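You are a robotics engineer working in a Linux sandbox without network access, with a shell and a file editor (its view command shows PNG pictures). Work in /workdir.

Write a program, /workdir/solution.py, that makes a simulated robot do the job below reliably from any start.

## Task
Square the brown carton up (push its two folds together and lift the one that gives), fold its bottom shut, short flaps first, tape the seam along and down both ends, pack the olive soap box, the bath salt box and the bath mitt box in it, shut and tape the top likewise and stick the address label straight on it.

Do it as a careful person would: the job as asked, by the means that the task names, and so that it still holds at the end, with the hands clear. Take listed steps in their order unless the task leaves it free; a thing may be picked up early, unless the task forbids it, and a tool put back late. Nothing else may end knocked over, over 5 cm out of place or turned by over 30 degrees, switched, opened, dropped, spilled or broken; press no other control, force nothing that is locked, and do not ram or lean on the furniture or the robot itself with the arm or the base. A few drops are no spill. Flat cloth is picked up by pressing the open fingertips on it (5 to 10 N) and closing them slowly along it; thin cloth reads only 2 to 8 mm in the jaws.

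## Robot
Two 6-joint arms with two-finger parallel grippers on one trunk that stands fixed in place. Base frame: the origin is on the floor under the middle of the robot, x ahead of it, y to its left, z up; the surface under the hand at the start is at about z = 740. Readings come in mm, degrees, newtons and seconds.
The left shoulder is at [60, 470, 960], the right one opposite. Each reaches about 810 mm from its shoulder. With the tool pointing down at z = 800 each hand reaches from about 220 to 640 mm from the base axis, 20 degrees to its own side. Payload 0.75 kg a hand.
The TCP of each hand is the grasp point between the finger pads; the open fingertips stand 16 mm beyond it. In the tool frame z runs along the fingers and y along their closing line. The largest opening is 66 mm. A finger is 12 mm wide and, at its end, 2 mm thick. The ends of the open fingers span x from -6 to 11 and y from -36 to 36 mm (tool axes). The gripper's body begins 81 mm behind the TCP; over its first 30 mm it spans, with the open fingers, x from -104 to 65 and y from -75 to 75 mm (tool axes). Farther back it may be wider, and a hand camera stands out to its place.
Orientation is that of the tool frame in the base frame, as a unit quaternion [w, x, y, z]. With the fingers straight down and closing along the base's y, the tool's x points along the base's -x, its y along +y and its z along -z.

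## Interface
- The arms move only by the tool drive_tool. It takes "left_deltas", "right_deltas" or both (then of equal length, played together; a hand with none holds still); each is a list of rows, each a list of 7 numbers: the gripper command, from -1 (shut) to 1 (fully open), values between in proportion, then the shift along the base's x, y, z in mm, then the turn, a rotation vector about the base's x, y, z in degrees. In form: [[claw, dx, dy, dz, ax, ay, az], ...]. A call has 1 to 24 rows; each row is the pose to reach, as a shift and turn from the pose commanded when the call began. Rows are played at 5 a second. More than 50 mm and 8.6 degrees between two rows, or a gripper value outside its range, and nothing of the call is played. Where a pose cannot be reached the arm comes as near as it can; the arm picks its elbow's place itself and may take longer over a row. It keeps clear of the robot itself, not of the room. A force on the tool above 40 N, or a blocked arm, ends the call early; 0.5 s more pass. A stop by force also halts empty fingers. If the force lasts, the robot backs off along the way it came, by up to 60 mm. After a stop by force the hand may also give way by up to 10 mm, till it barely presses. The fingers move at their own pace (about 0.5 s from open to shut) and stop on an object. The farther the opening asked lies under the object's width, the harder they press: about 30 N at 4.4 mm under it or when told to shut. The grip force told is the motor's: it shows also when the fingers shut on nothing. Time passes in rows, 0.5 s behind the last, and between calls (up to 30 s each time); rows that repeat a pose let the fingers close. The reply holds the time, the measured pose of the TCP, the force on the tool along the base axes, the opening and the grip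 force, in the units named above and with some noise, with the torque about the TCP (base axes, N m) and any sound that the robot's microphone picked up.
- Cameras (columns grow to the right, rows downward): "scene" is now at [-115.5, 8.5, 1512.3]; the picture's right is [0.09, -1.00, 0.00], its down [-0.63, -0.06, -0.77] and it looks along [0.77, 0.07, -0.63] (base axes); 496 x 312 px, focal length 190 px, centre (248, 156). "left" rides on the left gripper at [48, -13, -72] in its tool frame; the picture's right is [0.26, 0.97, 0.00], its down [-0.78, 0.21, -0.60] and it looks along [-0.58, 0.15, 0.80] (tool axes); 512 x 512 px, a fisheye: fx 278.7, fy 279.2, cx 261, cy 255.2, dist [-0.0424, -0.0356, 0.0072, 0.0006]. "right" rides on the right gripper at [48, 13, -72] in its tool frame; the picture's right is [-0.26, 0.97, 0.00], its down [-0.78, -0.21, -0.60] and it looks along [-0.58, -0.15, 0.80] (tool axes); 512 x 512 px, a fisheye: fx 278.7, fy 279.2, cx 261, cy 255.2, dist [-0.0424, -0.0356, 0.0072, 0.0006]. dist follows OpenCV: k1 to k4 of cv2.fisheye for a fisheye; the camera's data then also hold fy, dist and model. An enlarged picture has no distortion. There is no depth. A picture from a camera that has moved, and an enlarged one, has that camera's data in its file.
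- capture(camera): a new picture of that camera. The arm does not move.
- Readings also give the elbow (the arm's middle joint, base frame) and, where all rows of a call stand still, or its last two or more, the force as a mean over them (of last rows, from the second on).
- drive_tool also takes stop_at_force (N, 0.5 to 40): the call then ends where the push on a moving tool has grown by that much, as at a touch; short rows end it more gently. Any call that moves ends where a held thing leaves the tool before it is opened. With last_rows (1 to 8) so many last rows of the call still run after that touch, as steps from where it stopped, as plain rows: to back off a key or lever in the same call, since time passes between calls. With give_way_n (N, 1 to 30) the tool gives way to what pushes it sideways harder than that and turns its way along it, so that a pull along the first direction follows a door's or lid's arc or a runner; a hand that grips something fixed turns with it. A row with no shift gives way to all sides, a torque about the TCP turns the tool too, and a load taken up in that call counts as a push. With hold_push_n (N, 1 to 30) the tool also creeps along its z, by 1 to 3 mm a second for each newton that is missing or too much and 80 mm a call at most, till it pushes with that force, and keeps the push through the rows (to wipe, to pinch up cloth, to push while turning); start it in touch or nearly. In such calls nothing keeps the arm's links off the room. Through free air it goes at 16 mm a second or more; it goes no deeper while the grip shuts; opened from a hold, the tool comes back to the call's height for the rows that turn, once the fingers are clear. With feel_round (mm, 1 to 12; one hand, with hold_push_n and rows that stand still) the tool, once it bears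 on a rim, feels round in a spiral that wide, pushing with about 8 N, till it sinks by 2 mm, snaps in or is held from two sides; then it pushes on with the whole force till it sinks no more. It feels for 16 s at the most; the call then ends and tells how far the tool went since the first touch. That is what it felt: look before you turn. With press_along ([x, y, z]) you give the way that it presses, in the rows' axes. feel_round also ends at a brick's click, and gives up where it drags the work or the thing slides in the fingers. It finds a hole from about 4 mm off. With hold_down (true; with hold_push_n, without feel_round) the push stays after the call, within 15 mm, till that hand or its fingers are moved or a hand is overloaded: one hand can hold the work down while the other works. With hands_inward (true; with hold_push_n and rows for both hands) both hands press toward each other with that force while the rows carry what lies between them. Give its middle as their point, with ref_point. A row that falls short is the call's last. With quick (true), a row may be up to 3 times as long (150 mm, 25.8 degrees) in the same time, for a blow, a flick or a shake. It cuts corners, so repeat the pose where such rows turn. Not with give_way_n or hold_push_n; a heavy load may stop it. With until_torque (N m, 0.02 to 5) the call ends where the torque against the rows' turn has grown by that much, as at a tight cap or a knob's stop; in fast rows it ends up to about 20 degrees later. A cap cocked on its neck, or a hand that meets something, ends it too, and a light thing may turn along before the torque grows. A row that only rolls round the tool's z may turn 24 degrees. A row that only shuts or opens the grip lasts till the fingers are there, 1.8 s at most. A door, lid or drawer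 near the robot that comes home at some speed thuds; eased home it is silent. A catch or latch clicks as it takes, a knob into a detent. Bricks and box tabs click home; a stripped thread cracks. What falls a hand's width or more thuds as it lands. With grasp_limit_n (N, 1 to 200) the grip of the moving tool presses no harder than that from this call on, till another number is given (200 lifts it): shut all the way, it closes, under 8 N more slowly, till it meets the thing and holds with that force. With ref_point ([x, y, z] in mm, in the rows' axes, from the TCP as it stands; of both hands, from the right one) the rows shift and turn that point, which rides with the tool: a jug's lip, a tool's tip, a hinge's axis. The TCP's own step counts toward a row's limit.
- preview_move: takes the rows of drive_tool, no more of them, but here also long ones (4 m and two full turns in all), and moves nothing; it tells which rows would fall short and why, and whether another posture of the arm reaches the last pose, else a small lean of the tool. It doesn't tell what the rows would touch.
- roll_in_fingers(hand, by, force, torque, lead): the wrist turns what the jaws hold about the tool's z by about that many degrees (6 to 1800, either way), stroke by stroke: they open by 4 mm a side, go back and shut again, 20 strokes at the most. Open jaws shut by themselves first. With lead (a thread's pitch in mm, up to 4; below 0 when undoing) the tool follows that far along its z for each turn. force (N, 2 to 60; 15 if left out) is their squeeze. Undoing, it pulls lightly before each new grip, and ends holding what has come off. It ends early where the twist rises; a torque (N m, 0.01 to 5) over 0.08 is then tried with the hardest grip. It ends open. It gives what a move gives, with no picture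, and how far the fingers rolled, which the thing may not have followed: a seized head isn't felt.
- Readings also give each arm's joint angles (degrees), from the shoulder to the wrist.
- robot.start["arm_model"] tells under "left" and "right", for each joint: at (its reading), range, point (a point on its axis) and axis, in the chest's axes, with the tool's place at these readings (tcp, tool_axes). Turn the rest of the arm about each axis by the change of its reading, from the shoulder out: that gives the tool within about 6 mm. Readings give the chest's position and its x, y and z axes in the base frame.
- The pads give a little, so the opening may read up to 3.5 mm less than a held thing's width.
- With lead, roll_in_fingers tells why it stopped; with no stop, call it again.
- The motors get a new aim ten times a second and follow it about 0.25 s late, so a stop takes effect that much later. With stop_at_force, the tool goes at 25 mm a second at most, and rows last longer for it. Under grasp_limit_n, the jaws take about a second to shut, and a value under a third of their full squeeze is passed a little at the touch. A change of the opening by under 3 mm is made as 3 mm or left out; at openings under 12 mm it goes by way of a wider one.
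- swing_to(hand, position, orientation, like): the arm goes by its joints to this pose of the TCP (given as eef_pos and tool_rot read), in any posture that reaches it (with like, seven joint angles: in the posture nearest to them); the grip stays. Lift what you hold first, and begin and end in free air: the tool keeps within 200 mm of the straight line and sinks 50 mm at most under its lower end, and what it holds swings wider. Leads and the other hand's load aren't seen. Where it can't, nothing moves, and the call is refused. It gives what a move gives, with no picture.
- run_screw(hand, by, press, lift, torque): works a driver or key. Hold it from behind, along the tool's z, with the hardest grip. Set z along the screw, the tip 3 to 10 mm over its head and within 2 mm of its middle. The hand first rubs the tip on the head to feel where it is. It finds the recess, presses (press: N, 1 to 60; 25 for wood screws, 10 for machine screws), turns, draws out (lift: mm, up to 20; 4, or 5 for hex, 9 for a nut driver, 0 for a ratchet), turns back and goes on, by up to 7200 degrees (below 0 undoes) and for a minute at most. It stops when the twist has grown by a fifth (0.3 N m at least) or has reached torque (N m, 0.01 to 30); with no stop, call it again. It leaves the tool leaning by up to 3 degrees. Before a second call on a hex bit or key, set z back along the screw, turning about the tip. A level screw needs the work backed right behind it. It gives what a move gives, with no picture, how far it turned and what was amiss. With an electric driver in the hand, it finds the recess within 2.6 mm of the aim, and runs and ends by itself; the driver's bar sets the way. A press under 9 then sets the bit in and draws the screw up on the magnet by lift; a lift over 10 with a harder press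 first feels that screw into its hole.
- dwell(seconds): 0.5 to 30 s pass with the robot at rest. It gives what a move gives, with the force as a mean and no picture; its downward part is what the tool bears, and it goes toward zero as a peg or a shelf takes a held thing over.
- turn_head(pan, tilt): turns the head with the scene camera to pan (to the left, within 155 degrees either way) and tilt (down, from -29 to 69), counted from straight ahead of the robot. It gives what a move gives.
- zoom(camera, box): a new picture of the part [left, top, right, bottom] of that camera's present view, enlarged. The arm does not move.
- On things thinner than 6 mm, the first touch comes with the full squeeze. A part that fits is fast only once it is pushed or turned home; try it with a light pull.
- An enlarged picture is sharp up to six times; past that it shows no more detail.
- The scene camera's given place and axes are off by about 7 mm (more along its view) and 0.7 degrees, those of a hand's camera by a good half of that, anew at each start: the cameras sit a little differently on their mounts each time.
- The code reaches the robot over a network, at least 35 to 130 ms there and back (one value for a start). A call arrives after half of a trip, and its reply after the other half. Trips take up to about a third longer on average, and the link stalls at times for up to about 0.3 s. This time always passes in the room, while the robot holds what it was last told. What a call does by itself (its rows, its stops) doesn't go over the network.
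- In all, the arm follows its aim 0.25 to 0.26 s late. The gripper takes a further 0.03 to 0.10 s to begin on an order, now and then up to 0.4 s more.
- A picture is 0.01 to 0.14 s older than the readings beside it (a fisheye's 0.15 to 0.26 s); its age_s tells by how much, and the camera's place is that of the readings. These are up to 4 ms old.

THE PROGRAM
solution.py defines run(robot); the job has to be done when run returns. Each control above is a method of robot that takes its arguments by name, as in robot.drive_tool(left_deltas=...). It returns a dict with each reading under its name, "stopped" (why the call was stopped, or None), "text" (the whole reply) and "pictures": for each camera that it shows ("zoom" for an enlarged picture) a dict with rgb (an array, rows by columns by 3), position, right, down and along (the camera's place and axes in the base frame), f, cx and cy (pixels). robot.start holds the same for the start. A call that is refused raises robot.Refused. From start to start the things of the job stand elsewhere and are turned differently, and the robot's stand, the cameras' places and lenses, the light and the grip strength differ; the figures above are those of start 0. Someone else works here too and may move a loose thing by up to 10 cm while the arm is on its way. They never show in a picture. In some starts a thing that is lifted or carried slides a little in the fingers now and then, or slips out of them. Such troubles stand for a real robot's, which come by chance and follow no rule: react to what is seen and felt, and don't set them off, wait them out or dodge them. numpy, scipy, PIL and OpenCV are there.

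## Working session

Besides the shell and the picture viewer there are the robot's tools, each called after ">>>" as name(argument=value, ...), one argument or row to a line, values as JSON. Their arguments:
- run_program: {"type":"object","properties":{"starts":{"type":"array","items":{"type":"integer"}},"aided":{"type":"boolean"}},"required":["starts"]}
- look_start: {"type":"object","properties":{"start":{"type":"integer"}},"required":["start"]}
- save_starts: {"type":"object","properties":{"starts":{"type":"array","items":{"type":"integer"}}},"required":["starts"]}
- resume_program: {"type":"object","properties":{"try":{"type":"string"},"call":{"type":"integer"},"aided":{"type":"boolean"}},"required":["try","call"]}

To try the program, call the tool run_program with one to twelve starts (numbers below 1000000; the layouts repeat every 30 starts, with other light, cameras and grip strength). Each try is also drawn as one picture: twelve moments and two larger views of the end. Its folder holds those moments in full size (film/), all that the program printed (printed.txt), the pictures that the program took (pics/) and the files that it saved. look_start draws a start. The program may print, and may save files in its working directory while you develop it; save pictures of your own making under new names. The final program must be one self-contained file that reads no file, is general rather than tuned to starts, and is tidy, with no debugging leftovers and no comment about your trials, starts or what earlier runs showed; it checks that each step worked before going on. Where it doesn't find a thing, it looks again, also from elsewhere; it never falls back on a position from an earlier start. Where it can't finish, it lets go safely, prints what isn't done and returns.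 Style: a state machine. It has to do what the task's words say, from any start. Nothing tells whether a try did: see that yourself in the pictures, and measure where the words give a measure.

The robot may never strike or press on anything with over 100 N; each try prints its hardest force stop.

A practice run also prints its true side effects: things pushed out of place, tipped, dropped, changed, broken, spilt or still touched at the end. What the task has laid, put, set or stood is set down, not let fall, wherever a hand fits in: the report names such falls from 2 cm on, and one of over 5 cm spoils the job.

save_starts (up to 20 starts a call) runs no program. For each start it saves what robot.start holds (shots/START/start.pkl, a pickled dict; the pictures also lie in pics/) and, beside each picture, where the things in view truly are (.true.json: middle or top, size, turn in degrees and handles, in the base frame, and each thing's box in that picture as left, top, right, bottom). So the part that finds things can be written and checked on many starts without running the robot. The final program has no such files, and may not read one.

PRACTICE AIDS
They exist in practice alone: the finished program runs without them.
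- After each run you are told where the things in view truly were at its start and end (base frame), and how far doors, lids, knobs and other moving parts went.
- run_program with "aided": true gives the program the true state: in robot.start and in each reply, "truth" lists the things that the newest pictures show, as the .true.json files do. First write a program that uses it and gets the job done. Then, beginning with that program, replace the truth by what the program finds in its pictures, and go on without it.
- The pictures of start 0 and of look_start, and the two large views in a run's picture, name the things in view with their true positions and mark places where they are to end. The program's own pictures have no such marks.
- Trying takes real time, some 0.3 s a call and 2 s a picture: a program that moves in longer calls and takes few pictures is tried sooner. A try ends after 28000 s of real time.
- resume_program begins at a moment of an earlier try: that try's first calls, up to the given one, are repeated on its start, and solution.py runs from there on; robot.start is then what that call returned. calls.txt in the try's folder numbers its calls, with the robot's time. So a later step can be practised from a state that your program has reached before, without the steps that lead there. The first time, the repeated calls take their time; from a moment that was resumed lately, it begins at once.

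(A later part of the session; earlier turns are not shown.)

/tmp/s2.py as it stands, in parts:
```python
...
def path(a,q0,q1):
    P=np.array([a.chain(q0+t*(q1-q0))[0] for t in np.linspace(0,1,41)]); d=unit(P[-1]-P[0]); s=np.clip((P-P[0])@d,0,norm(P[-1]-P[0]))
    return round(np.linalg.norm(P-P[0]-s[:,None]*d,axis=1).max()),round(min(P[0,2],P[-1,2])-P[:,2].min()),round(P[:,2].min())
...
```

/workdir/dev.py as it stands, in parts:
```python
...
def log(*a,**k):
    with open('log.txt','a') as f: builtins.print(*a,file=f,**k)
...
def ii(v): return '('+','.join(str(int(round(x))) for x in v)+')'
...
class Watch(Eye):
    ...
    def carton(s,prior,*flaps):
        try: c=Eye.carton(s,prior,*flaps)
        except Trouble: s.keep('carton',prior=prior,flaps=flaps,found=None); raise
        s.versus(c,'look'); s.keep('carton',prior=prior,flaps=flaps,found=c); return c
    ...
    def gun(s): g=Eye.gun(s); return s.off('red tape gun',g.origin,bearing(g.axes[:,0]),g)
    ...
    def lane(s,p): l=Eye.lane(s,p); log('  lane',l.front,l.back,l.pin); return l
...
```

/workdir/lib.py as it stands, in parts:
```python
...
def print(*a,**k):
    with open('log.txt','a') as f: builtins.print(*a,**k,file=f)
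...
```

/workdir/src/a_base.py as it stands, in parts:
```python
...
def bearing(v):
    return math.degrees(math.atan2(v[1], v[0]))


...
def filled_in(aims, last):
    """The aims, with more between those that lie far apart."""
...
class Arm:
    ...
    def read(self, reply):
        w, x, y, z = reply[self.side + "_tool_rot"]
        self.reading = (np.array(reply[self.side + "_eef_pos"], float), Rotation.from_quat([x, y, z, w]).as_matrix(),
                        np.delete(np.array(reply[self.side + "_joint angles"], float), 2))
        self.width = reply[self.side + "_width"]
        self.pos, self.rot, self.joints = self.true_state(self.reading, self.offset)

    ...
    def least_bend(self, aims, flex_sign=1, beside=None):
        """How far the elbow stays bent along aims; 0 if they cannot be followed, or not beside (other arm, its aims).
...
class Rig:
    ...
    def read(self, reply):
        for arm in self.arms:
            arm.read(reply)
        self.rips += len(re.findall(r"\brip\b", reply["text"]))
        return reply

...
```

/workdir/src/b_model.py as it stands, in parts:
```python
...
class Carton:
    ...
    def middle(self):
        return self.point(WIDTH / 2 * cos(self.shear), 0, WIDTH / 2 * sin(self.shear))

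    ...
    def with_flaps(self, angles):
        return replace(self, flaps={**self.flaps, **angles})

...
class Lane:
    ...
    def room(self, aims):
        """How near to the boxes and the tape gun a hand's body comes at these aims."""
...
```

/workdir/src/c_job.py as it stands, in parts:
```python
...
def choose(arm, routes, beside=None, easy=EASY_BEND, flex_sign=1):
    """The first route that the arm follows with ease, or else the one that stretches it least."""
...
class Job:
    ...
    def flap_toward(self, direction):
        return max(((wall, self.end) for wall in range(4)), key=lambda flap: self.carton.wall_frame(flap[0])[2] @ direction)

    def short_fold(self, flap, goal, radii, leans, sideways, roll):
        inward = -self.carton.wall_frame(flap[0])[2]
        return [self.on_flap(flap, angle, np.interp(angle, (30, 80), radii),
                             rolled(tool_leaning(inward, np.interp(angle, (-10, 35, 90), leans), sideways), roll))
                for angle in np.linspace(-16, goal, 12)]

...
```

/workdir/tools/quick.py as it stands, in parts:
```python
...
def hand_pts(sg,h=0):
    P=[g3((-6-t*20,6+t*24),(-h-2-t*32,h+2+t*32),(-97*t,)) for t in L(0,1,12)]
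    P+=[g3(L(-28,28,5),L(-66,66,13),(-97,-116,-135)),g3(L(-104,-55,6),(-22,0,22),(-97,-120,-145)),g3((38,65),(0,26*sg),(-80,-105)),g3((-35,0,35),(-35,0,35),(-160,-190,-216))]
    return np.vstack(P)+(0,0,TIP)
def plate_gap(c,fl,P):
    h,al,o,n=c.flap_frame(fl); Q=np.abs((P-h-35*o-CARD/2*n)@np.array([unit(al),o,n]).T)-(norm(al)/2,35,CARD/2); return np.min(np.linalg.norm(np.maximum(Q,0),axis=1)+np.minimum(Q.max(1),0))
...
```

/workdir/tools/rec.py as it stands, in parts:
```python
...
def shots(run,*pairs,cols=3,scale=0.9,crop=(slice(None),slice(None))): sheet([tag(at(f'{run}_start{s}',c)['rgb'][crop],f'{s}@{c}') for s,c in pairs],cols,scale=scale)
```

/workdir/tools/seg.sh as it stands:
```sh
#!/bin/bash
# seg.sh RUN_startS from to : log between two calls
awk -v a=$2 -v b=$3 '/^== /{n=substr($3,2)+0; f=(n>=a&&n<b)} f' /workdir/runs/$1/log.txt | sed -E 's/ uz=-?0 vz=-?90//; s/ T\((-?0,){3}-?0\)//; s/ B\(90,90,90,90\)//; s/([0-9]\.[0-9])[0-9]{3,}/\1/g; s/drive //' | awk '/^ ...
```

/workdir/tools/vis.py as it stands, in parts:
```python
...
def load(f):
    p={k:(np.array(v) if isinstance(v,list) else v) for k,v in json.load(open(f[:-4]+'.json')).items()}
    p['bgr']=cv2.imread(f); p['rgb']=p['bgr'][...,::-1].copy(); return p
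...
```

View /workdir/v/a.png

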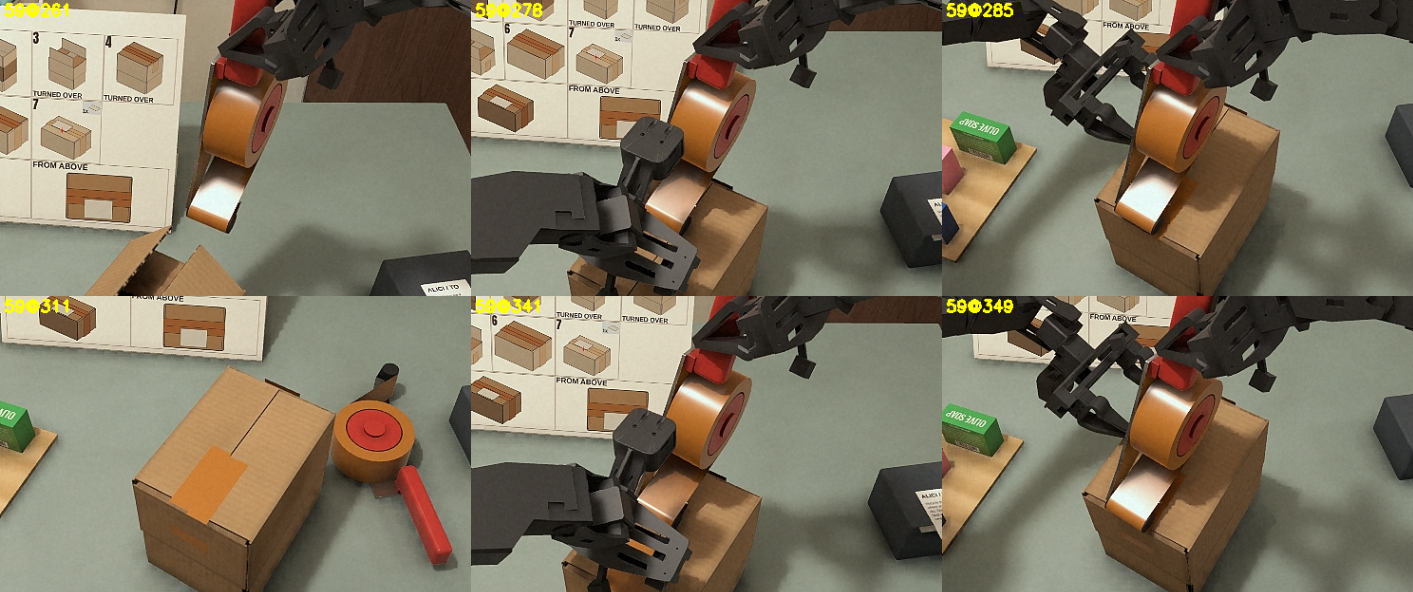

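```bash
cd /workdir; grep -n "def \|^class " src/c_eye.py | awk '{printf "%s ", $0}' | sed 's/    def //g'; echo; sed -n '/def gun(self/,/def box(self/p;/def gun_pivot/,/^    def [a-z_]*(/p' src/c_eye.py | head -120
```

```text
9:def ramp(values, low, high): 13:def region(x_range, y_range, z): 18:class Camera: 26:of(cls, data): 30:corrected(self, error): 33:project(self, points): 37:on_level(self, pixel, z): 41:scale(self, point): 46:class Picture: 49:__init__(self, camera, rgb, table_colour, table_front=100.0): 69:evidence(self, colour, *unsure): 75:values(self, image, points): 81:silhouette(self, shapes): 89:total(self, image, shapes): 93:share(self, image, shapes): 96:blob(self, colour, region, z): 104:slopes(self): 110:edge_support(self, faces): 126:fingertips(self, pos, rot, width, reach): 149:def climb(score, start, steps, levels): 167:def fit_carton(picture, prior, flaps=(), wide=False): 171:carton(x): 175:slabs(x): 179:outline_score(x): 182:edge_score(x): 187:full_score(x): 205:def fit_box(picture, kind, spot, foot=TABLE + BOARD[2]): 209:box(x): 212:score(x): 221:def gun_score(picture): 226:score(origin, axes): 233:def fit_gun(picture, spot): 236:gun(x): 247:def fit_label(picture, spot): 250:label(x): 253:score(x): 272:def grid(xs, ys): 276:class Eye: 279:__init__(self, rig): 285:face(self, pan): 297:zoom(self, point, half_width): 304:picture(self, camera, rgb): 307:look(self, point, half_width): 310:overview(self): 313:search(self, name, attempt): 324:sight_hand(self, arm): 327:note_touch(self, arm, z): 330:calibrate(self): 334:    pose(x, arm, reading): 337:    residuals(x): 348:    mild(square): 365:flat_carton(self): 368:likeliest(self, guesses, *flaps): 370:    attempt(): 378:nearest(self, prior, *flaps): 382:carton(self, prior, *flaps): 386:glimpse(self, prior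, *flaps): 392:is_taped(self, top, run, across): 403:shows_inside(self, carton, kind): 408:holds_label(self, arm, along): 415:gun_pivot(self, gun, arm): 421:is_raised(self, carton, flap): 430:find(self, name, colour, place, half_width, fit, least_share): 432:    attempt(): 440:gun(self): 443:box(self, kind): 447:label(self): 450:stuck_label(self, place): 453:lane(self, pin): 
    def gun_pivot(self, gun, arm):
        """By how much the gun has turned in the jaws since it was taken."""
        origin, axes = gun.pose(arm.pos, arm.rot)
        score = gun_score(self.look(origin + axes @ ROLL, 250))
        return max(range(-30, 41), key=lambda angle: score(*gun.pivoted(angle).pose(arm.pos, arm.rot))) - PLATE_BIAS

    def is_raised(self, carton, flap):
    def gun(self):
        return self.find("tape gun", "red", region((230, 720), (-560, 20), GUN_LYING_Z), 270, fit_gun, 0.55)

    def box(self, kind):
```

```bash
cd /workdir; for d in runs/081_start*; do echo -n "$d: "; grep -E "^  roller|^  pivot" $d/log.txt | sed -E 's/.*u,w,z \((-?[0-9]+),(-?[0-9]+),.*axes\((-?[0-9]+),(-?[0-9]+),(-?[0-9]+)\) tilt ([0-9]+).*/w\2,z\5,t\6/; s/  pivot /P/' | tr '\n' ' '; echo; done
```

```text
runs/081_start1: w-7,z1,t91 P-1 w-12,z-1,t91 w-12,z-1,t90 w0,z3,t92 w-12,z1,t89 P-1 w-16,z-4,t94 w-24,z-4,t91 w-6,z-1,t93 
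runs/081_start2: w-7,z5,t91 P1 w-11,z3,t91 w-14,z3,t90 w-1,z7,t91 w-12,z6,t90 P0 w-17,z4,t90 w-19,z3,t90 w-2,z7,t90 
runs/081_start21: w-7,z-8,t89 P-4 w-11,z-9,t91 w-10,z-8,t91 w3,z-4,t92 w-11,z-8,t89 P-3 w-16,z-12,t92 w-17,z-11,t92 w0,z-7,t94 
runs/081_start27: 
runs/081_start38: w-4,z4,t91 P-1 w-12,z3,t90 w-13,z3,t89 w-4,z6,t91 w-11,z3,t89 P-1 w-17,z0,t91 w-22,z1,t89 w-5,z5,t90 
runs/081_start40: w-8,z3,t90 P-1 w-11,z0,t93 w-14,z0,t90 w-3,z8,t94 w-13,z2,t89 P-2 w-16,z-1,t92 w-22,z-2,t91 w1,z8,t93 
runs/081_start54: w-6,z-6,t93 P0 w-12,z-1,t90 w-15,z0,t89 w0,z8,t99 w-12,z-6,t91 P0 w-13,z-9,t97 w-22,z-8,t95 w-3,z4,t99 w-21,z-13,t96 P9 w-21,z-6,t88 P0 w-25,z-10,t94 w-35,z-8,t92 w-11,z1,t96 
runs/081_start59: w-11,z-1,t93 P4 w-11,z-4,t97 w-13,z-5,t96 w4,z4,t99 w-16,z1,t90 P1 w-22,z-7,t97 w-23,z-8,t96 w-16,z3,t89 P-3 
```

```bash
cd /workdir; sed -n '1,125p;149,166p;219,272p;276,323p;365,461p' src/c_eye.py
```

```text
# ---------------------------------------------------------------- pictures

PICTURE_SIZE = vec(496, 312)
FINGER_SHAPE = np.array([(x, y, TIP - back) for back in (0, 70) for x in (-5 - 0.3 * back, 5 + 0.17 * back) for y in (0.8, 1.8 + 0.39 * back)])


def ramp(values, low, high):
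    return np.clip((values - low) / (high - low), 0, 1)


def region(x_range, y_range, z):
    return np.array([(x, y, z) for x in x_range for y in y_range], float)


@dataclass
class Camera:
    """Its axes are rows: the picture's right, its down and the view."""
    position: np.ndarray
    axes: np.ndarray
    focal: float
    centre: np.ndarray

    @classmethod
    def of(cls, data):
        return cls(np.array(data["position"], float), np.array([data["right"], data["down"], data["along"]], float),
                   data["f"], vec(data["cx"], data["cy"]) - 0.5)

    def corrected(self, error):
        return replace(self, position=self.position + error[3:] @ self.axes, axes=turn_by(error[:3]) @ self.axes)

    def project(self, points):
        local = (points - self.position) @ self.axes.T
        return self.centre + self.focal * local[..., :2] / local[..., 2:]

    def on_level(self, pixel, z):
        ray = np.append((pixel - self.centre) / self.focal, 1) @ self.axes
        return self.position + ray * (z - self.position[2]) / ray[2]

    def scale(self, point):
        """Pixels to the millimetre there."""
        return self.focal / ((point - self.position) @ self.axes[2])


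class Picture:
    """A picture of the head camera. Its colours are judged against the table's, which takes out the light."""

    def __init__(self, camera, rgb, table_colour, table_front=100.0):
        self.camera = camera
        self.tone = np.log((rgb + 4.0) / (table_colour + 4)).astype(np.float32)
        red, blue = self.tone[..., 0] - self.tone[..., 1], self.tone[..., 2] - self.tone[..., 1]
        self.light = self.tone.max(axis=2)
        self.warmth = red - blue
        grey = 1 - ramp(np.maximum(np.abs(red - 0.03), np.abs(blue - 0.03)), 0.12, 0.2)
        self.colours = {
            "card": ramp(red, 0.08, 0.18) * ramp(-blue, 0.09, 0.19) * ramp(red, 1.1, 0.9),
            "red": ramp(red, 0.6, 0.8) * ramp(blue, -0.36, -0.24),
            "amber": ramp(red, 0.25, 0.4) * ramp(-blue, 0.33, 0.45),
            "green": ramp(-red, 0.15, 0.3) * ramp(-blue, 0.12, 0.27),
            "pink": ramp(red, 0.18, 0.3) * ramp(blue, -0.08, 0.04) * ramp(red, 0.95, 0.8),
            "blue": ramp(blue - red, 0.3, 0.5) * ramp(blue, 0.15, 0.3),
            "white": grey * ramp(self.tone.min(axis=2), 0.08, 0.22),
            "table": grey * ramp(red, 0.07, 0.04) * ramp(self.light, -0.8, -0.6) * ramp(self.light, 0.35, 0.25)}
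        floor = self.silhouette([region((0, table_front + 10), (-900, 900), TABLE)])
        self.colours["card"] *= 1 - floor
        self.colours["dark"] = np.maximum((1 - self.colours["card"]) * ramp(self.light, -0.4, -0.55), floor)

    def evidence(self, colour, *unsure):
        """From 1 where the colour shows to -1 where another one does; 0 on those that may hide it."""
        own = self.colours[colour]
        hidden = np.clip(sum((self.colours[name] for name in unsure), np.zeros_like(own)), 0, 1)
        return own - (1 - own) * (1 - hidden)

    def values(self, image, points):
        """What an image of this picture's size holds where points show; 0 outside it."""
        pixels = self.camera.project(points).astype(np.float32)
        found = cv2.remap(image, pixels.reshape(-1, pixels.shape[-2], 2), None, cv2.INTER_LINEAR)
        return found.reshape(points.shape[:-1] + image.shape[2:])

    def silhouette(self, shapes):
        """Mask of the convex shapes, each given by its corners."""
        mask = np.zeros(self.light.shape, np.uint8)
        for shape in shapes:
            pixels = np.round(16 * self.camera.project(shape)).astype(np.int32)
            cv2.fillConvexPoly(mask, cv2.convexHull(pixels), 1, shift=4)
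        return mask

    def total(self, image, shapes):
        mask = self.silhouette(shapes)
        return cv2.mean(image, mask)[0] * cv2.countNonZero(mask)

    def share(self, image, shapes):
        return cv2.mean(image, self.silhouette(shapes))[0]

    def blob(self, colour, region, z):
        """Middle of the largest patch of a colour that lies in a region, if it is at the height z; or None."""
        mask = (self.colours[colour] > 0.5) * self.silhouette([region])
        count, _, stats, middles = cv2.connectedComponentsWithStats(cv2.morphologyEx(mask, cv2.MORPH_CLOSE, np.ones((3, 3))))
        areas = stats[1:, cv2.CC_STAT_AREA] / self.camera.scale(region.mean(axis=0)) ** 2
        return self.camera.on_level(middles[1 + areas.argmax()], z) if count > 1 and areas.max() > 500 else None

    @cached_property
    def slopes(self):
        """Gradients of light and of warmth, but for those round the robot's hands."""
        clear = cv2.erode(1 - self.colours["dark"], np.ones((5, 5)))
        return np.dstack([clear * cv2.Sobel(cv2.GaussianBlur(image, (0, 0), 1.2), -1, dx, 1 - dx, scale=1 / 8)
                          for image in (self.light, self.warmth) for dx in (1, 0)]), clear

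    def edge_support(self, faces):
        """How well the picture bears out those edges of the flat faces that the faces themselves do not hide."""
        eye = self.camera.position
        starts, ends = faces.reshape(-1, 3), np.roll(faces, -1, axis=1).reshape(-1, 3)
        points = starts[:, None] + np.linspace(0.06, 0.94, 9)[:, None] * (ends - starts)[:, None]
        sides = faces[:, 1] - faces[:, 0], faces[:, 3] - faces[:, 0]
        frames = np.linalg.inv(np.stack([*sides, eye - faces[:, 0]], axis=2))
        local = np.einsum("fij,epj->epfi", frames, points - eye)
        reach = -1 / np.minimum(local[..., 2], -1e-9)
        hidden = ((reach < 0.992) & (np.abs(local[..., :2] * reach[..., None] - 0.5) < 0.5).all(axis=3)).any(axis=2)
        runs = self.camera.project(ends) - self.camera.project(starts)
        slopes, clear = (self.values(image, points) for image in self.slopes)
        lengths = np.linalg.norm(runs, axis=1, keepdims=True)
        across = np.abs(slopes[..., ::2] * runs[:, None, 1:] - slopes[..., 1::2] * runs[:, None, :1]).sum(axis=2)
        return np.sum(~hidden * (lengths * across / (across + 0.04 * lengths + 1e-9) - 0.3 * lengths * clear)) / 9

def climb(score, start, steps, levels):
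    """Pattern search for the highest score, with steps that are halved levels times."""
    best = np.array(start, float)
    top = score(best)
    for level in range(levels):
        for _ in range(20):
            origin = best
            for move in [*np.diag(np.asarray(steps) / 2 ** level), None]:
                for trial in (best + move, best - move) if move is not None else (2 * best - origin,):
                    value = score(trial)
                    if value > top:
                        best, top = trial, value
                        break
            if best is origin:
                break
    return top, best




def gun_score(picture):
    """How well a gun at an origin and with axes covers the red of its handle and hub, and the amber of its tape."""
    red, amber = picture.evidence("red", "dark"), picture.evidence("amber", "dark")
    roll = np.maximum(red, amber)

    def score(origin, axes):
        handle, hub, tape = (origin + shape @ axes.T for shape in (HANDLE_SHAPE, HUB_SHAPE, ROLL_SHAPE))
        return picture.total(red, [handle, hub]) + picture.total(roll, [tape])

    return score


def fit_gun(picture, spot):
    score = gun_score(picture)

    def gun(x):
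        axes = turn(EZ, x[2])
        return Gun(vec(x[0], x[1], GUN_LYING_Z) - axes @ ROLL, axes)

    _, x = max((climb(lambda x: score(gun(x).origin, gun(x).axes), (*spot[:2], yaw), (12, 12, 8), 6) for yaw in (0, -25, 25, -50, 50)),
               key=lambda fit: fit[0])
    found = gun(x)
    handle, hub = (found.origin + shape @ found.axes.T for shape in (HANDLE_SHAPE, HUB_SHAPE))
    return found, min(picture.share(picture.colours["red"], [hub]), 1 + picture.share(np.minimum(picture.evidence("red", "dark"), 0), [handle]))


def fit_label(picture, spot):
    evidence = cv2.morphologyEx(picture.evidence("white"), cv2.MORPH_CLOSE, np.ones((7, 7)))

    def label(x):
        return Label(vec(x[0], x[1], spot[2]), heading(x[2]))

    def score(x):
        return picture.total(evidence, [label(x).corners]) + 4 * picture.edge_support(label(x).corners[None])

    _, x = max((climb(lambda x: picture.total(evidence, [label(x).corners]), (*spot[:2], yaw), (8, 8, 12), 3) for yaw in (0, -45, 45, 90)),
               key=lambda fit: fit[0])
    _, x = climb(score, (*x[:2], wrap(x[2], 180)), (1, 1, 1.5), 3)
    return label(x), picture.share(evidence, [label(x).corners])


# ---------------------------------------------------------------- the eye

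HEAD_TILT, HEAD_PANS = 50.0, (0.0, 18.0, -18.0)
CAMERA_SPREAD, OFFSET_SPREAD = vec(0.45, 0.45, 0.45, 4, 4, 7), vec(1.4, 0.3, 0.3, 3, 1.3, 2.7)
WORK_MIDDLE = vec(430, 0, TABLE)
PLAIN_EDGES, LEAST_EDGES = 480.0, 300.0
# The brown side plate of the tape gun passes for tape, and makes the gun seem turned toward it.
PLATE_BIAS = 5


def grid(xs, ys):
class Eye:
    """Finds things with the head camera, and calibrates that camera and the arms against each other."""

    def __init__(self, rig):
        self.rig, self.robot = rig, rig.robot
        self.camera = self.table_colour = self.pan = None
        self.error, self.front = np.zeros(6), 100.0
        self.sightings, self.touches = [], []

    def face(self, pan):
        if pan == self.pan:
            return
        self.robot.turn_head(pan=pan, tilt=HEAD_TILT)
        data = self.robot.capture(camera="scene")["pictures"]["scene"]
        self.pan, self.camera = pan, Camera.of(data)
        if self.table_colour is None:
            tones = Picture(self.camera, data["rgb"], vec(120, 128, 120))
            samples = tones.values(data["rgb"], grid(np.arange(330, 600, 10), np.arange(-600, 600, 10))).reshape(-1, 3) + 1.0
            greyish = np.abs(np.log(samples[:, ::2] / samples[:, 1:2]) + 0.06).max(axis=1) < 0.15
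            self.table_colour = np.median(samples[greyish], axis=0)

    def zoom(self, point, half_width):
        camera = self.camera.corrected(self.error)
        half = min(half_width * camera.scale(point) / PICTURE_SIZE[0], 0.5) * PICTURE_SIZE
        middle = np.clip(camera.project(point), half, PICTURE_SIZE - half)
        data = self.robot.zoom(camera="scene", box=[round(v) for v in (*(middle - half), *(middle + half))])["pictures"]["zoom"]
        return Camera.of(data), data["rgb"]

    def picture(self, camera, rgb):
        return Picture(camera.corrected(self.error), rgb, self.table_colour, self.front)

    def look(self, point, half_width):
        return self.picture(*self.zoom(point, half_width))

    def overview(self):
        return self.look(WORK_MIDDLE, 760)

    def search(self, name, attempt):
        """The first thing that attempt finds, while the head looks from one side and the other."""
        for pan in HEAD_PANS:
            self.face(pan)
            found = attempt()
            if found is not None:
                return found
        raise Trouble(f"the {name} is not to be seen")

    # ------------------------------------------------------------ calibration

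    def flat_carton(self):
        return self.likeliest([Carton(vec(440, y, TABLE + CARD), turn(EZ, -95)) for y in (20, 160)])

    def likeliest(self, guesses, *flaps):
        """The carton, from the rough guess that fits it best; of its flaps, those given are measured too."""
        def attempt():
            picture = self.look(guesses[0].middle, 520)
            rough, _ = max((fit_carton(picture, guess, wide=True) for guess in guesses), key=lambda fit: fit[1])
            carton, edges = fit_carton(self.look(rough.middle, 300), rough, flaps)
            return carton if edges > LEAST_EDGES else None

        return self.search("carton", attempt)

    def nearest(self, prior, *flaps):
        self.face(0)
        return fit_carton(self.look(prior.middle, 300), prior, flaps)

    def carton(self, prior, *flaps):
        carton, edges = self.nearest(prior, *flaps)
        return carton if edges > PLAIN_EDGES and norm(carton.middle - prior.middle) < 40 else self.likeliest([prior], *flaps)

    def glimpse(self, prior, *flaps):
        """The carton while the hands hide much of it; prior, if too little of it shows."""
        carton, edges = self.nearest(prior, *flaps)
        print("  glimpse", round(edges))
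        return carton if edges > LEAST_EDGES and carton.is_near(prior, 35, 14) else prior

    def is_taped(self, top, run, across):
        """Whether the seam, and the wall under its last end, are warmer in colour than the card on either side."""
        seam = top + np.arange(-90, 91, 15)[:, None] * run
        wall = top + SEAM / 2 * run - vec(12, 22, 32)[:, None] * EZ
        picture = self.look(top, 260)
        points = np.vstack([seam, wall])[:, None] + vec(-12, 12, -48, -40, 40, 48)[:, None] * across
        warmth = picture.values(cv2.GaussianBlur(picture.warmth, (0, 0), 1), points)
        contrast = warmth[:, :2].min(axis=1) - np.median(warmth[:, 2:], axis=1)
        print("  tape", np.round(100 * contrast).astype(int).tolist())
        return contrast[:len(seam)].min() > 0.2 and contrast[len(seam):].min() > 0.04

    def shows_inside(self, carton, kind):
        picture = self.look(carton.middle, 300)
        inside = np.array([carton.point(u * LENGTH / 2, v * HEIGHT / 2, w * WIDTH) for u in (-1, 1) for v in (0, 1) for w in (0, 1)])
        return picture.total(picture.colours[kind.colour], [inside]) > 300 * picture.camera.scale(carton.middle) ** 2

    def holds_label(self, arm, along):
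        """Whether the label hangs from the fingers."""
        picture = self.look(arm.tip, 180)
        area = picture.total(picture.colours["white"], [cylinder(arm.tip + 35 * along - 20 * EZ, 50, 25)]) / picture.camera.scale(arm.tip) ** 2
        print("  white", round(area))
        return area > 500

    def gun_pivot(self, gun, arm):
        """By how much the gun has turned in the jaws since it was taken."""
        origin, axes = gun.pose(arm.pos, arm.rot)
        score = gun_score(self.look(origin + axes @ ROLL, 250))
        return max(range(-30, 41), key=lambda angle: score(*gun.pivoted(angle).pose(arm.pos, arm.rot))) - PLATE_BIAS

    def is_raised(self, carton, flap):
        """Whether a flap of the flat carton casts a shadow on the one below it."""
        picture = self.look(carton.middle, 300)
        hinge, along, out, _ = carton.with_flaps({flap: 0.0}).flap_frame(flap)
        points = hinge + np.linspace(-0.35, 0.35, 15)[:, None] * along + np.arange(-60, 58, 3)[:, None, None] * out
        light = picture.values(picture.light, points).mean(axis=1)
        print("  shadow", round(float(np.median(light) - light.min()), 2))
        return np.median(light) - light.min() > 0.5

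    def find(self, name, colour, place, half_width, fit, least_share):
        """A thing that shows as a patch of colour in a region: where that lies, then the thing's shape fitted to it."""
        def attempt():
            spot = self.overview().blob(colour, place, place[0, 2])
            if spot is not None:
                thing, share = fit(self.look(spot, half_width), spot)
                return thing if share > least_share else None

        return self.search(name, attempt)

    def gun(self):
        return self.find("tape gun", "red", region((230, 720), (-560, 20), GUN_LYING_Z), 270, fit_gun, 0.55)

    def box(self, kind):
        return self.find(kind.name, kind.colour, region((200, 780), (40, 700), TABLE + 45), 190,
                         lambda picture, spot: fit_box(picture, kind, spot), 0.3)

    def label(self):
        return self.find("label", "white", region((250, 600), (-700, -250), FEEDER_Z), 180, fit_label, 0.8)

    def stuck_label(self, place):
        return self.find("label", "white", outline(place.middle, 0, (260, 260)), 180, fit_label, 0.8)

    def lane(self, pin):
        """The table's front edge, the foot of the leaflet that stands behind the work, and what lies on either side."""
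        picture = self.overview()
        xs, ys = np.arange(204, 800, 2), np.arange(-450, 450, 6)
        table = picture.values(picture.colours["table"] * (picture.light > -0.35), grid(xs, ys)) > 0.5
        self.front = np.percentile(xs[cv2.erode(np.uint8(table), np.ones((1, 5)), anchor=(0, 0)).argmax(axis=1)], 30)
        white = np.uint8(picture.values(picture.colours["white"], grid(xs, ys)) > 0.5) * (np.abs(ys - 70) < 200)[:, None]
        board = cv2.morphologyEx(white, cv2.MORPH_OPEN, np.ones((5, 5))).any(axis=0) & (xs > 500)
        return Lane(self.front, xs[board][0] if board.any() else xs[-1], pin, self.gun(), [self.box(kind) for kind in BOXES])
```

```bash
cd /workdir; grep -n "^==" runs/081_start54/log.txt | awk '{printf "%s%s ",$2,$3}' | cut -c300-; echo; grep -nE "!!|force|stopp" runs/081_start54/log.txt | cut -c1-220; echo; W=150 tools/seg.sh 081_start54 530 640 | grep -vE "conf|glim|tape gun" | head -50
```

```text
ps@249 hand_over@257 fold_near_flap@269 recover@279 review_flaps@284 place_carton@286 place_carton@298 fold_short_flaps@298 hand_over@306 fold_near_flap@318 fold_near_flap@323 fold_far_flap@332 take_gun@345 hold_flaps@358 tape_first_end@364 tape_seam@374 tape_last_end@385 cut_tape@392 return_gun@396 check_tape@415 turn_over@416 place_carton@434 take_box@434 set_box_in@448 place_carton@466 take_box@466 set_box_in@479 place_carton@500 take_box@500 set_box_in@513 place_carton@533 fold_short_flaps@533 hand_over@541 fold_near_flap@553 fold_far_flap@566 take_gun@579 hold_flaps@592 tape_first_end@597 tape_seam@608 tape_last_end@618 cut_tape@628 return_gun@631 check_tape@643 review_taping@644 take_gun@646 recover@661 review_taping@673 take_gun@675 hold_flaps@688 tape_first_end@693 tape_seam@703 tape_last_end@714 cut_tape@721 return_gun@726 check_tape@738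 take_label@739 recover@753 take_label@756 recover@772 take_label@775 recover@791 

54:!! fold short flaps: a short flap has not come down
82:!! fold near flap: the long flap has not come down
149:[399] drive R p(574,-34,1095) e[ 37.8 129.5  61.2] F(-14,-10,-10) w21.9 stopped in row 8 (right hand): the force on the tool passed its limit at 40 N (the readings are from after the stop); the commanded pose is now 
150:[400] drive L p(443,145,999) e[ 6.3  7.9 14. ] F(-5,1,-1) w65.9 R p(575,-24,1116) e[ 38.9 139.1  82.7] F(-14,-11,-10) w21.9 stopped in row 24 (right hand): the force on the tool passed its limit at 40 N (the readings
263:!! take gun: the tape gun has turned in the jaws
298:[722] drive R p(140,186,894) e[-138.3   74.1 -203.9] F(3,-10,-2) w23.2 stopped in row 7 (right hand): the force on the tool passed its limit at 40 N (the readings are from after the stop); the commanded pose is now t
306:!! take label: the label is not to be seen
310:!! take label: the label is not to be seen
314:!! take label: the label is not to be seen

  short -2.3 1.2
  shortz -0.4 -3.4
  shorts[540] mid(389,46,790) u30 th=90 T(-1,110,1,106)
hand_over@541:  folded[544] mid(388,46,790) u151 th=90 T(-1,108,1,105)
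  over[549] mid(388,46,790) u151 th=90 T(-1,102,1,105)
  held[552] mid(388,46,790) u151 th=90 T(-1,100,1,96)
fold_near_flap@553:  edge [-0.1  0.2  0.8]
  half [0.1 1.5 0.1]
  near 2.9
fold_far_flap@566:  shut[573] mid(388,46,790) u151 th=90 T(90,90,90,90)
  look[579] mid(389,43,790) u-30 th=90 T(51,90,57,90)  err(70,123,0) yaw-0 tilt90
  roller[591] u,w,z (-57,-12,32) lean 5 rips 10 true-believed in gun axes(-2,-2,-6) tilt 91 w21.9
  pivot 0
tape_first_end@597:[600] R p(489,4,973) e[-23.3  25.7 -11.4] F(8,1,-7) w24.8 heard: rip
[602] R p(488,7,1028) e[-24.3  28.9  -8.5] F(7,3,-11) w24.8 heard: snap, rip
  miss [ 0.7 -1.4  4.7]
  miss [3.4 0.9 4.4]
  landed -1.4 12
  sunk -6.3
  roller[608] u,w,z (80,-13,18) lean -8 rips 12 true-believed in gun axes(3,-5,-9) tilt 97 w21.9
tape_seam@608:[611] L p(442,118,883) e[16.4 22.4 10.2] F(8,-4,-3) w65.9 heard: snap
  roller[615] u,w,z (196,-22,7) lean -6 rips 12 true-believed in gun axes(3,-8,-8) tilt 95 w22.4
tape_last_end@618:[625] R p(165,187,948) e[ 4.2  7.9 -2.8] F(-6,3,-3) w27.5 heard: rip
  roller[628] u,w,z (189,-3,-36) lean 63 rips 13 true-believed in gun axes(3,-21,4) tilt 99 w27.5
cut_tape@628:[629] R p(248,133,1063) e[-34.7  22.9 -35. ] F(1,4,-10) w22.7 heard: snap
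return_gun@631:  look[643] mid(392,43,790) u-30 th=87 T(90,90,90,90)  err(69,125,0) yaw-0 tilt90
```

```bash
cd /workdir; W=170 tools/seg.sh 081_start27 200 246 | head -30;  W=170 tools/seg.sh 081_start40 200 246 | head -16; W=170 tools/seg.sh 081_start54 218 262 | head -16; python3 - <<'E'
import sys; sys.path.insert(0,'tools')
from rec import *
shots('081',(27,214),(27,240),(27,244),(54,230),(40,212),(59,212),cols=3,scale=0.95)
E
```

```text
place_carton@207:fold_short_flaps@207:  conf[210] mid(390,62,859) u-27 th=84 B(0,0,-30,0)  ERR(2,2,0) yaw-0 th-2 
  short -3.3 1.7
  shortz -40.7 2.5
  shorts[214] mid(394,61,862) u-25 uz=-2 vz=-88 th=88 B(-5,52,-32,130) T(-2,0,3,0)
!! fold short flaps: a short flap has not come down
recover@214:review_flaps@219:  wide[221] mid(365,47,859) u-21 th=90 B(0,65,-36,65)  err(-2,0,0) yaw1 tilt90
place_carton@221:  conf[224] mid(365,47,859) u-21 th=90 B(0,65,-36,65)  ERR(-1,-1,0) yaw1 th-2 {(1, -1): 37}
  carried[228] mid(382,51,860) u-27 uz=-1 vz=-89 th=88 B(-1,28,-36,67) T(0,0,1,0)
  look[233] mid(383,50,859) u-26 th=84 B(0,65,-36,65)  err(-2,1,0) yaw1 tilt90
place_carton@233:fold_short_flaps@233:  conf[236] mid(383,51,859) u-26 th=86 B(0,65,-36,65)  ERR(0,1,0) yaw1 th-1 {(1, -1): 37}
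  short 2.6 1.7
  shortz 15.9 3.8
  shorts[240] mid(370,56,861) u-26 uz=2 vz=-88 th=87 B(-2,30,-36,115) T(1,0,0,0)
  e329  glim[241] mid(384,51,859) u-24 th=87 B(0,110,-36,110)  ERR(13,-5,-2) yaw3 th0 {(1, -1): 80}
hand_over@241:  folded[244] mid(352,64,859) u-25 th=87 B(-1,30,-36,100) T(1,0,0,0)
  e757  BLIND[246] mid(384,51,859) u-24 th=87 B(0,110,-36,68)  ERR(34,-17,0) yaw2 th-0 {(1, -1): 80}
  over[249] mid(353,68,861) u-25 uz=-1 vz=-89 th=87 B(-1,17,-36,68) T(1,0,1,0)
  held[252] mid(357,70,859) u-27 th=87 B(-1,17,-36,67) T(1,0,1,0)
  e485  glim[253] mid(356,70,859) u-29 th=84 B(0,96,-36,104)  ERR(-1,0,0) yaw-2 th-3 {(1, -1): 79, (3, -1): 37}
place_carton@205:fold_short_flaps@205:  conf[208] mid(361,37,859) u-28 th=86 B(0,0,-33,0)  ERR(7,4,0) yaw0 th-1 
  short -4.8 1.1
  shortz -30.4 1.8
  shorts[212] mid(362,29,864) u-28 uz=-3 vz=-87 th=87 B(-1,67,-34,132) T(-1,0,2,0)
!! fold short flaps: a short flap has not come down
recover@212:review_flaps@217:  wide[219] mid(358,29,859) u-26 th=88 B(0,65,-33,65)  err(7,3,0) yaw0 tilt90
place_carton@219:fold_short_flaps@219:  conf[222] mid(356,28,859) u-26 th=87 B(0,65,-33,65)  ERR(3,2,0) yaw-0 th-1 {(1, -1): 30}
  short 0.8 0.5
  shortz -2.5 4.3
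  shorts[226] mid(352,27,859) u-26 th=88 B(-1,112,-34,120) T(1,0,0,0)
  e457  glim[227] mid(358,29,859) u-25 th=86 B(0,110,-33,110)  ERR(5,2,0) yaw1 th-1 {(3, -1): -10}
hand_over@227:  folded[230] mid(352,27,859) u-26 th=88 B(-1,112,-34,110) T(1,0,0,0)
  e675  glim[232] mid(356,28,859) u-26 th=86 B(0,110,-33,68)  ERR(4,2,0) yaw0 th-2 
  over[235] mid(352,27,859) u-26 th=88 B(-1,112,-34,104) T(1,0,1,0)
  held[238] mid(352,27,859) u-26 th=88 B(-1,97,-34,103) T(1,0,1,0)
  e546  glim[239] mid(356,29,859) u-26 th=86 B(0,96,-33,104)  ERR(3,2,0) yaw-0 th-2 
place_carton@223:fold_short_flaps@223:  conf[226] mid(392,49,859) u-26 th=86 B(0,0,-33,0)  ERR(6,-1,0) yaw-0 th-0 
  short -5.2 1.0
  shortz -38.6 3.3
  shorts[230] mid(395,51,863) u-25 uz=-2 vz=-88 th=88 B(-3,57,-36,132) T(-2,0,2,0)
!! fold short flaps: a short flap has not come down
recover@230:review_flaps@235:  wide[237] mid(383,28,859) u-20 th=86 B(-48,65,-36,65)  err(2,-1,0) yaw-1 tilt90
place_carton@237:  conf[240] mid(382,28,859) u-20 th=86 B(-48,65,-36,65)  ERR(3,-1,0) yaw-0 th-1 {(0, -1): -47, (1, -1): 35}
  carried[244] mid(383,52,861) u-27 uz=-0 vz=-89 th=88 B(-1,30,-36,68)
  look[249] mid(386,50,859) u-27 th=86 B(-48,65,-36,65)  err(2,-2,0) yaw0 tilt90
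place_carton@249:fold_short_flaps@249:  conf[252] mid(384,50,859) u-26 th=86 B(-48,65,-36,65)  ERR(1,-2,0) yaw1 th-1 {(0, -1): -47, (1, -1): 35}
  short 1.1 1.2
  shortz -4.0 3.7
  shorts[256] mid(383,52,859) u-27 th=87 B(-1,108,-36,120) T(1,0,0,0)
  e334  glim[257] mid(384,50,859) u-27 th=85 B(-48,110,-36,110)  ERR(1,-2,0) yaw0 th-2 {(0, -1): -47, (3, -1): -10}
hand_over@257:  folded[260] mid(383,52,859) u-27 th=87 B(-1,108,-36,111) T(1,0,0,0)
  e609  glim[262] mid(384,50,859) u-27 th=86 B(-48,110,-36,68)  ERR(1,-2,0) yaw0 th-1 {(0, -1): -47}
```

View /workdir/v/a.png

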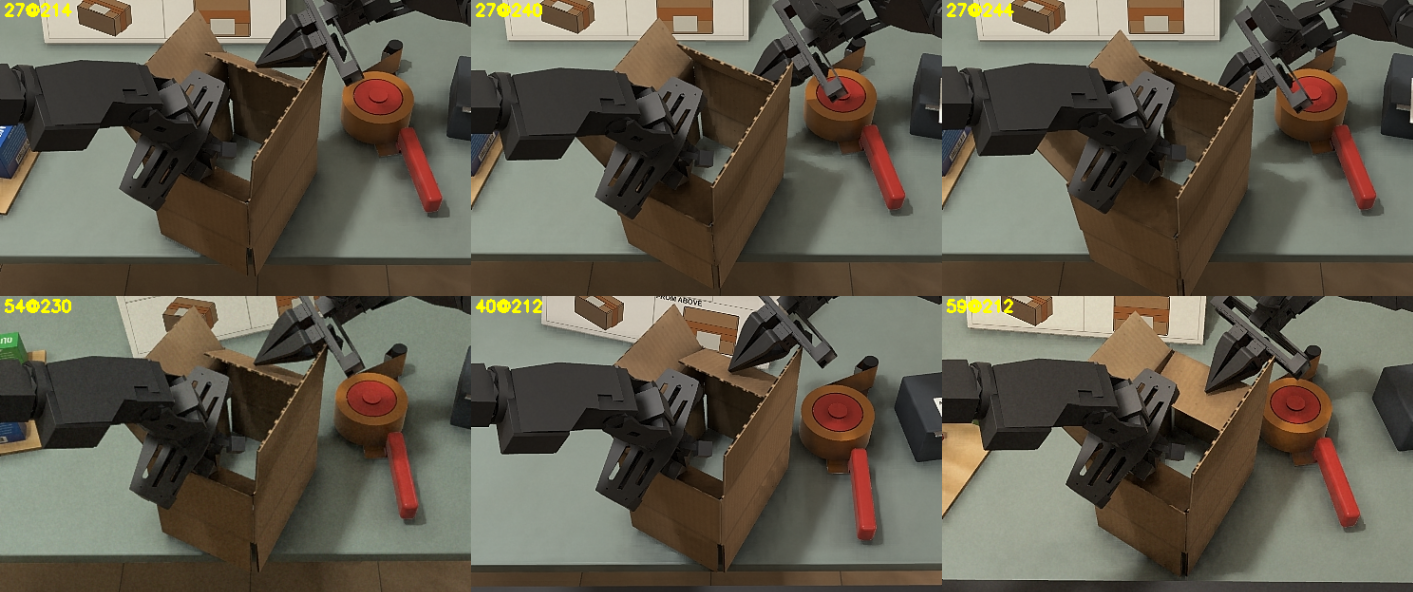

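```bash
cd /workdir; cat tools/quick.py; cat > /tmp/sf.py <<'E'
import sys; sys.path.insert(0,'/workdir/tools')
from quick import *
import pickle,re
for s in (59,2,40,54,1,38,27,21):
    calls=[int(m) for m in re.findall(r'== fold_short_flaps @(\d+)',open(f'/workdir/runs/081_start{s}/log.txt').read())]
    for c in calls:
        j=pickle.load(open(f'/workdir/runs/081_start{s}/state{c}.pkl','rb'))
        _,run,across=j.seam
        opts=[(sw,leans) for sw in range(0,-37,-3) for leans in ((42,56,60),(30,50,60),(22,44,56))]
        routes=[j.short_fold(j.flap_toward(-run),108,(54,31),l,sw,-90) for sw,l in opts]
        ok=[r for r in routes if j.lane.room(r)>4]
        r=choose(j.right,ok,easy=52); k=[i for i,x in enumerate(routes) if x is r][0]
        print(s,c,j.end,ii(j.carton.middle[:2]),round(bearing(run)),opts[k],'bend',round(j.right.least_bend(r)),'gun',ii(j.lane.gun.origin[:2]),'front',j.lane.front)
E
python3 /tmp/sf.py
```

```text
"""quick.py: a Job with the lane of a layout, for planning tests"""
import sys,os,pickle,json; sys.path.insert(0,'/workdir')
from dev import *
import builtins; print=builtins.print
class Rb:
    def __init__(s,st): s.start=st
def job_of(n,seed=None):
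    st=pickle.load(open(f'/workdir/shots/{n}/start.pkl','rb')); T=things(n); j=Job(Rb(st))
    if seed is not None:
        r=np.random.default_rng(n+1000*seed)
        for a in j.rig.arms: a.offset=r.normal(size=6)*OFFSET_SPREAD
    g=T['red tape gun']; j.lane=Lane(EDGE[n],{5:545,11:595}.get(n,EDGE[n]+425),j.left.nearest_press(tool(0,44,90),18),Gun(vec(*g['centre']),turn(EZ,g['yaw'])),
      [Box(k,vec(*T[k.name]['centre'][:2],T[k.name]['foot_top_z'][1]),T[k.name]['yaw']) for k in BOXES]); return j
def stand(j,end):
    j.end=end; j.carton=Carton(vec(0,0,0),np.eye(3),90).standing(*(j.lane.taping_place() if end==BOTTOM else j.lane.packing_place()),end==BOTTOM)
L=np.linspace
def g3(x,y,z): return np.array([(a,b,c) for a in x for b in y for c in z],float)
def hand_pts(sg,h=0):
    P=[g3((-6-t*20,6+t*24),(-h-2-t*32,h+2+t*32),(-97*t,)) for t in L(0,1,12)]
    P+=[g3(L(-28,28,5),L(-66,66,13),(-97,-116,-135)),g3(L(-104,-55,6),(-22,0,22),(-97,-120,-145)),g3((38,65),(0,26*sg),(-80,-105)),g3((-35,0,35),(-35,0,35),(-160,-190,-216))]
    return np.vstack(P)+(0,0,TIP)
def plate_gap(c,fl,P):
    h,al,o,n=c.flap_frame(fl); Q=np.abs((P-h-35*o-CARD/2*n)@np.array([unit(al),o,n]).T)-(norm(al)/2,35,CARD/2); return np.min(np.linalg.norm(np.maximum(Q,0),axis=1)+np.minimum(Q.max(1),0))
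def wall_gap(c,w,P):
    m,al,n=c.wall_frame(w); Q=np.abs((P-m-CARD/2*n)@np.array([unit(al),c.axes[:,1],n]).T)-(norm(al)/2,48-w%2*CARD,CARD/2); return np.min(np.linalg.norm(np.maximum(Q,0),axis=1)+np.minimum(Q.max(1),0))
59 205 -1 (354,1) 149 (-15, (30, 50, 60)) bend 52 gun (438,-203) front 226.0
2 185 -1 (354,-2) 150 (-15, (22, 44, 56)) bend 54 gun (492,-281) front 256.0
2 416 1 (360,23) 152 (-24, (30, 50, 60)) bend 55 gun (492,-281) front 256.0
40 205 -1 (360,36) 152 (-24, (22, 44, 56)) bend 52 gun (434,-161) front 256.0
40 219 -1 (358,29) 154 (-27, (22, 44, 56)) bend 55 gun (434,-161) front 256.0
40 448 1 (359,29) 153 (-24, (22, 44, 56)) bend 54 gun (434,-161) front 256.0
54 223 -1 (392,49) 154 (-36, (22, 44, 56)) bend 54 gun (499,-143) front 302.0
54 249 -1 (386,50) 153 (-33, (22, 44, 56)) bend 52 gun (499,-143) front 302.0
54 298 -1 (390,49) 153 (-36, (30, 50, 60)) bend 54 gun (499,-143) front 302.0
54 533 1 (392,41) 148 (-30, (30, 50, 60)) bend 54 gun (499,-143) front 302.0
1 188 -1 (390,-18) 151 (-24, (30, 50, 60)) bend 54 gun (538,-239) front 302.0
1 434 1 (392,6) 152 (-30, (30, 50, 60)) bend 54 gun (538,-239) front 302.0
38 187 -1 (390,-63) 152 (-18, (30, 50, 60)) bend 53 gun (497,-351) front 304.0
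38 415 1 (388,-1) 151 (-24, (30, 50, 60)) bend 53 gun (497,-351) front 304.0
27 207 -1 (390,62) 153 (-36, (30, 50, 60)) bend 53 gun (515,-139) front 302.0
27 233 -1 (383,50) 154 (-33, (30, 50, 60)) bend 53 gun (515,-139) front 302.0
27 281 -1 (388,52) 154 (-36, (22, 44, 56)) bend 55 gun (515,-139) front 302.0
21 202 -1 (357,44) 153 (-27, (30, 50, 60)) bend 52 gun (447,-154) front 216.0
21 474 1 (366,32) 152 (-27, (30, 50, 60)) bend 54 gun (447,-154) front 216.0
```

```bash
cd /workdir; cat > /tmp/sf2.py <<'E'
import sys; sys.path.insert(0,'/workdir/tools')
from quick import *
import pickle,re
H=hand_pts(1)
def gaps(j,r):
    _,run,across=j.seam
    P=np.vstack([a.pos+(H-PAD_MIDDLE*0)@a.rot.T for a in filled_in(r,j.right.aim)])
    c=j.carton
    return [round(plate_gap(c,j.flap_toward(d),P)) for d in (-across,across)]
for s,c,sw,l in ((59,205,-15,1),(2,185,-15,2),(2,416,-24,1),(40,205,-24,2),(40,219,-27,2),(54,223,-36,2),(54,249,-33,2),(54,298,-36,1),(54,533,-30,1),(1,188,-24,1),(1,434,-30,1),(27,207,-36,1),(21,202,-27,1)):
    j=pickle.load(open(f'/workdir/runs/081_start{s}/state{c}.pkl','rb')); _,run,across=j.seam
    j.carton=j.carton.with_flaps({j.flap_toward(-across):0.0})
    leans=((42,56,60),(30,50,60),(22,44,56))[l]
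    o=[]
    for roll in (-150,-135,-120,-105,-90,-75,-60,-45):
        r=j.short_fold(j.flap_toward(-run),108,(54,31),leans,sw,roll); o.append(f'{roll}:{gaps(j,r)}b{j.right.least_bend(r):.0f}')
    print(s,c,sw,' '.join(o).replace(', ',','))
E
python3 /tmp/sf2.py
```

```text
59 205 -15 -150:[16,62]b0 -135:[16,61]b54 -120:[16,62]b53 -105:[22,64]b53 -90:[24,66]b52 -75:[17,64]b52 -60:[17,63]b51 -45:[18,62]b51
2 185 -15 -150:[15,61]b0 -135:[14,61]b55 -120:[13,62]b54 -105:[20,64]b54 -90:[20,65]b54 -75:[13,64]b53 -60:[13,63]b53 -45:[14,62]b52
2 416 -24 -150:[9,64]b0 -135:[11,65]b0 -120:[12,66]b56 -105:[11,67]b56 -90:[14,68]b55 -75:[13,67]b55 -60:[11,66]b54 -45:[11,65]b54
40 205 -24 -150:[6,63]b0 -135:[8,63]b53 -120:[10,64]b53 -105:[7,65]b52 -90:[12,66]b52 -75:[9,65]b52 -60:[8,64]b51 -45:[9,63]b51
40 219 -27 -150:[4,64]b0 -135:[8,64]b0 -120:[6,65]b56 -105:[4,66]b55 -90:[8,67]b55 -75:[7,66]b54 -60:[6,65]b54 -45:[6,64]b54
54 223 -36 -150:[8,63]b0 -135:[2,64]b55 -120:[2,65]b55 -105:[-1,66]b55 -90:[1,66]b54 -75:[0,65]b54 -60:[3,64]b53 -45:[1,64]b53
54 249 -33 -150:[10,63]b0 -135:[5,64]b54 -120:[0,65]b53 -105:[-1,66]b53 -90:[1,66]b52 -75:[4,65]b52 -60:[1,64]b52 -45:[3,63]b51
54 298 -36 -150:[9,64]b0 -135:[3,64]b55 -120:[2,65]b54 -105:[0,66]b54 -90:[1,67]b54 -75:[2,66]b53 -60:[4,65]b53 -45:[1,64]b53
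54 533 -30 -150:[8,65]b0 -135:[9,65]b0 -120:[7,66]b55 -105:[3,67]b54 -90:[6,68]b54 -75:[10,67]b54 -60:[5,66]b53 -45:[6,65]b53
1 188 -24 -150:[9,63]b0 -135:[11,64]b55 -120:[12,64]b54 -105:[11,66]b54 -90:[14,67]b54 -75:[13,65]b53 -60:[11,64]b53 -45:[11,63]b52
1 434 -30 -150:[8,65]b0 -135:[9,65]b0 -120:[7,66]b55 -105:[3,67]b54 -90:[6,68]b54 -75:[10,67]b54 -60:[5,66]b53 -45:[6,65]b53
27 207 -36 -150:[9,62]b0 -135:[3,63]b0 -120:[2,64]b54 -105:[0,65]b53 -90:[1,65]b53 -75:[2,64]b53 -60:[4,63]b52 -45:[1,63]b52
21 202 -27 -150:[8,63]b0 -135:[11,64]b0 -120:[9,64]b53 -105:[7,65]b52 -90:[10,66]b52 -75:[12,65]b52 -60:[7,64]b51 -45:[8,63]b51
```

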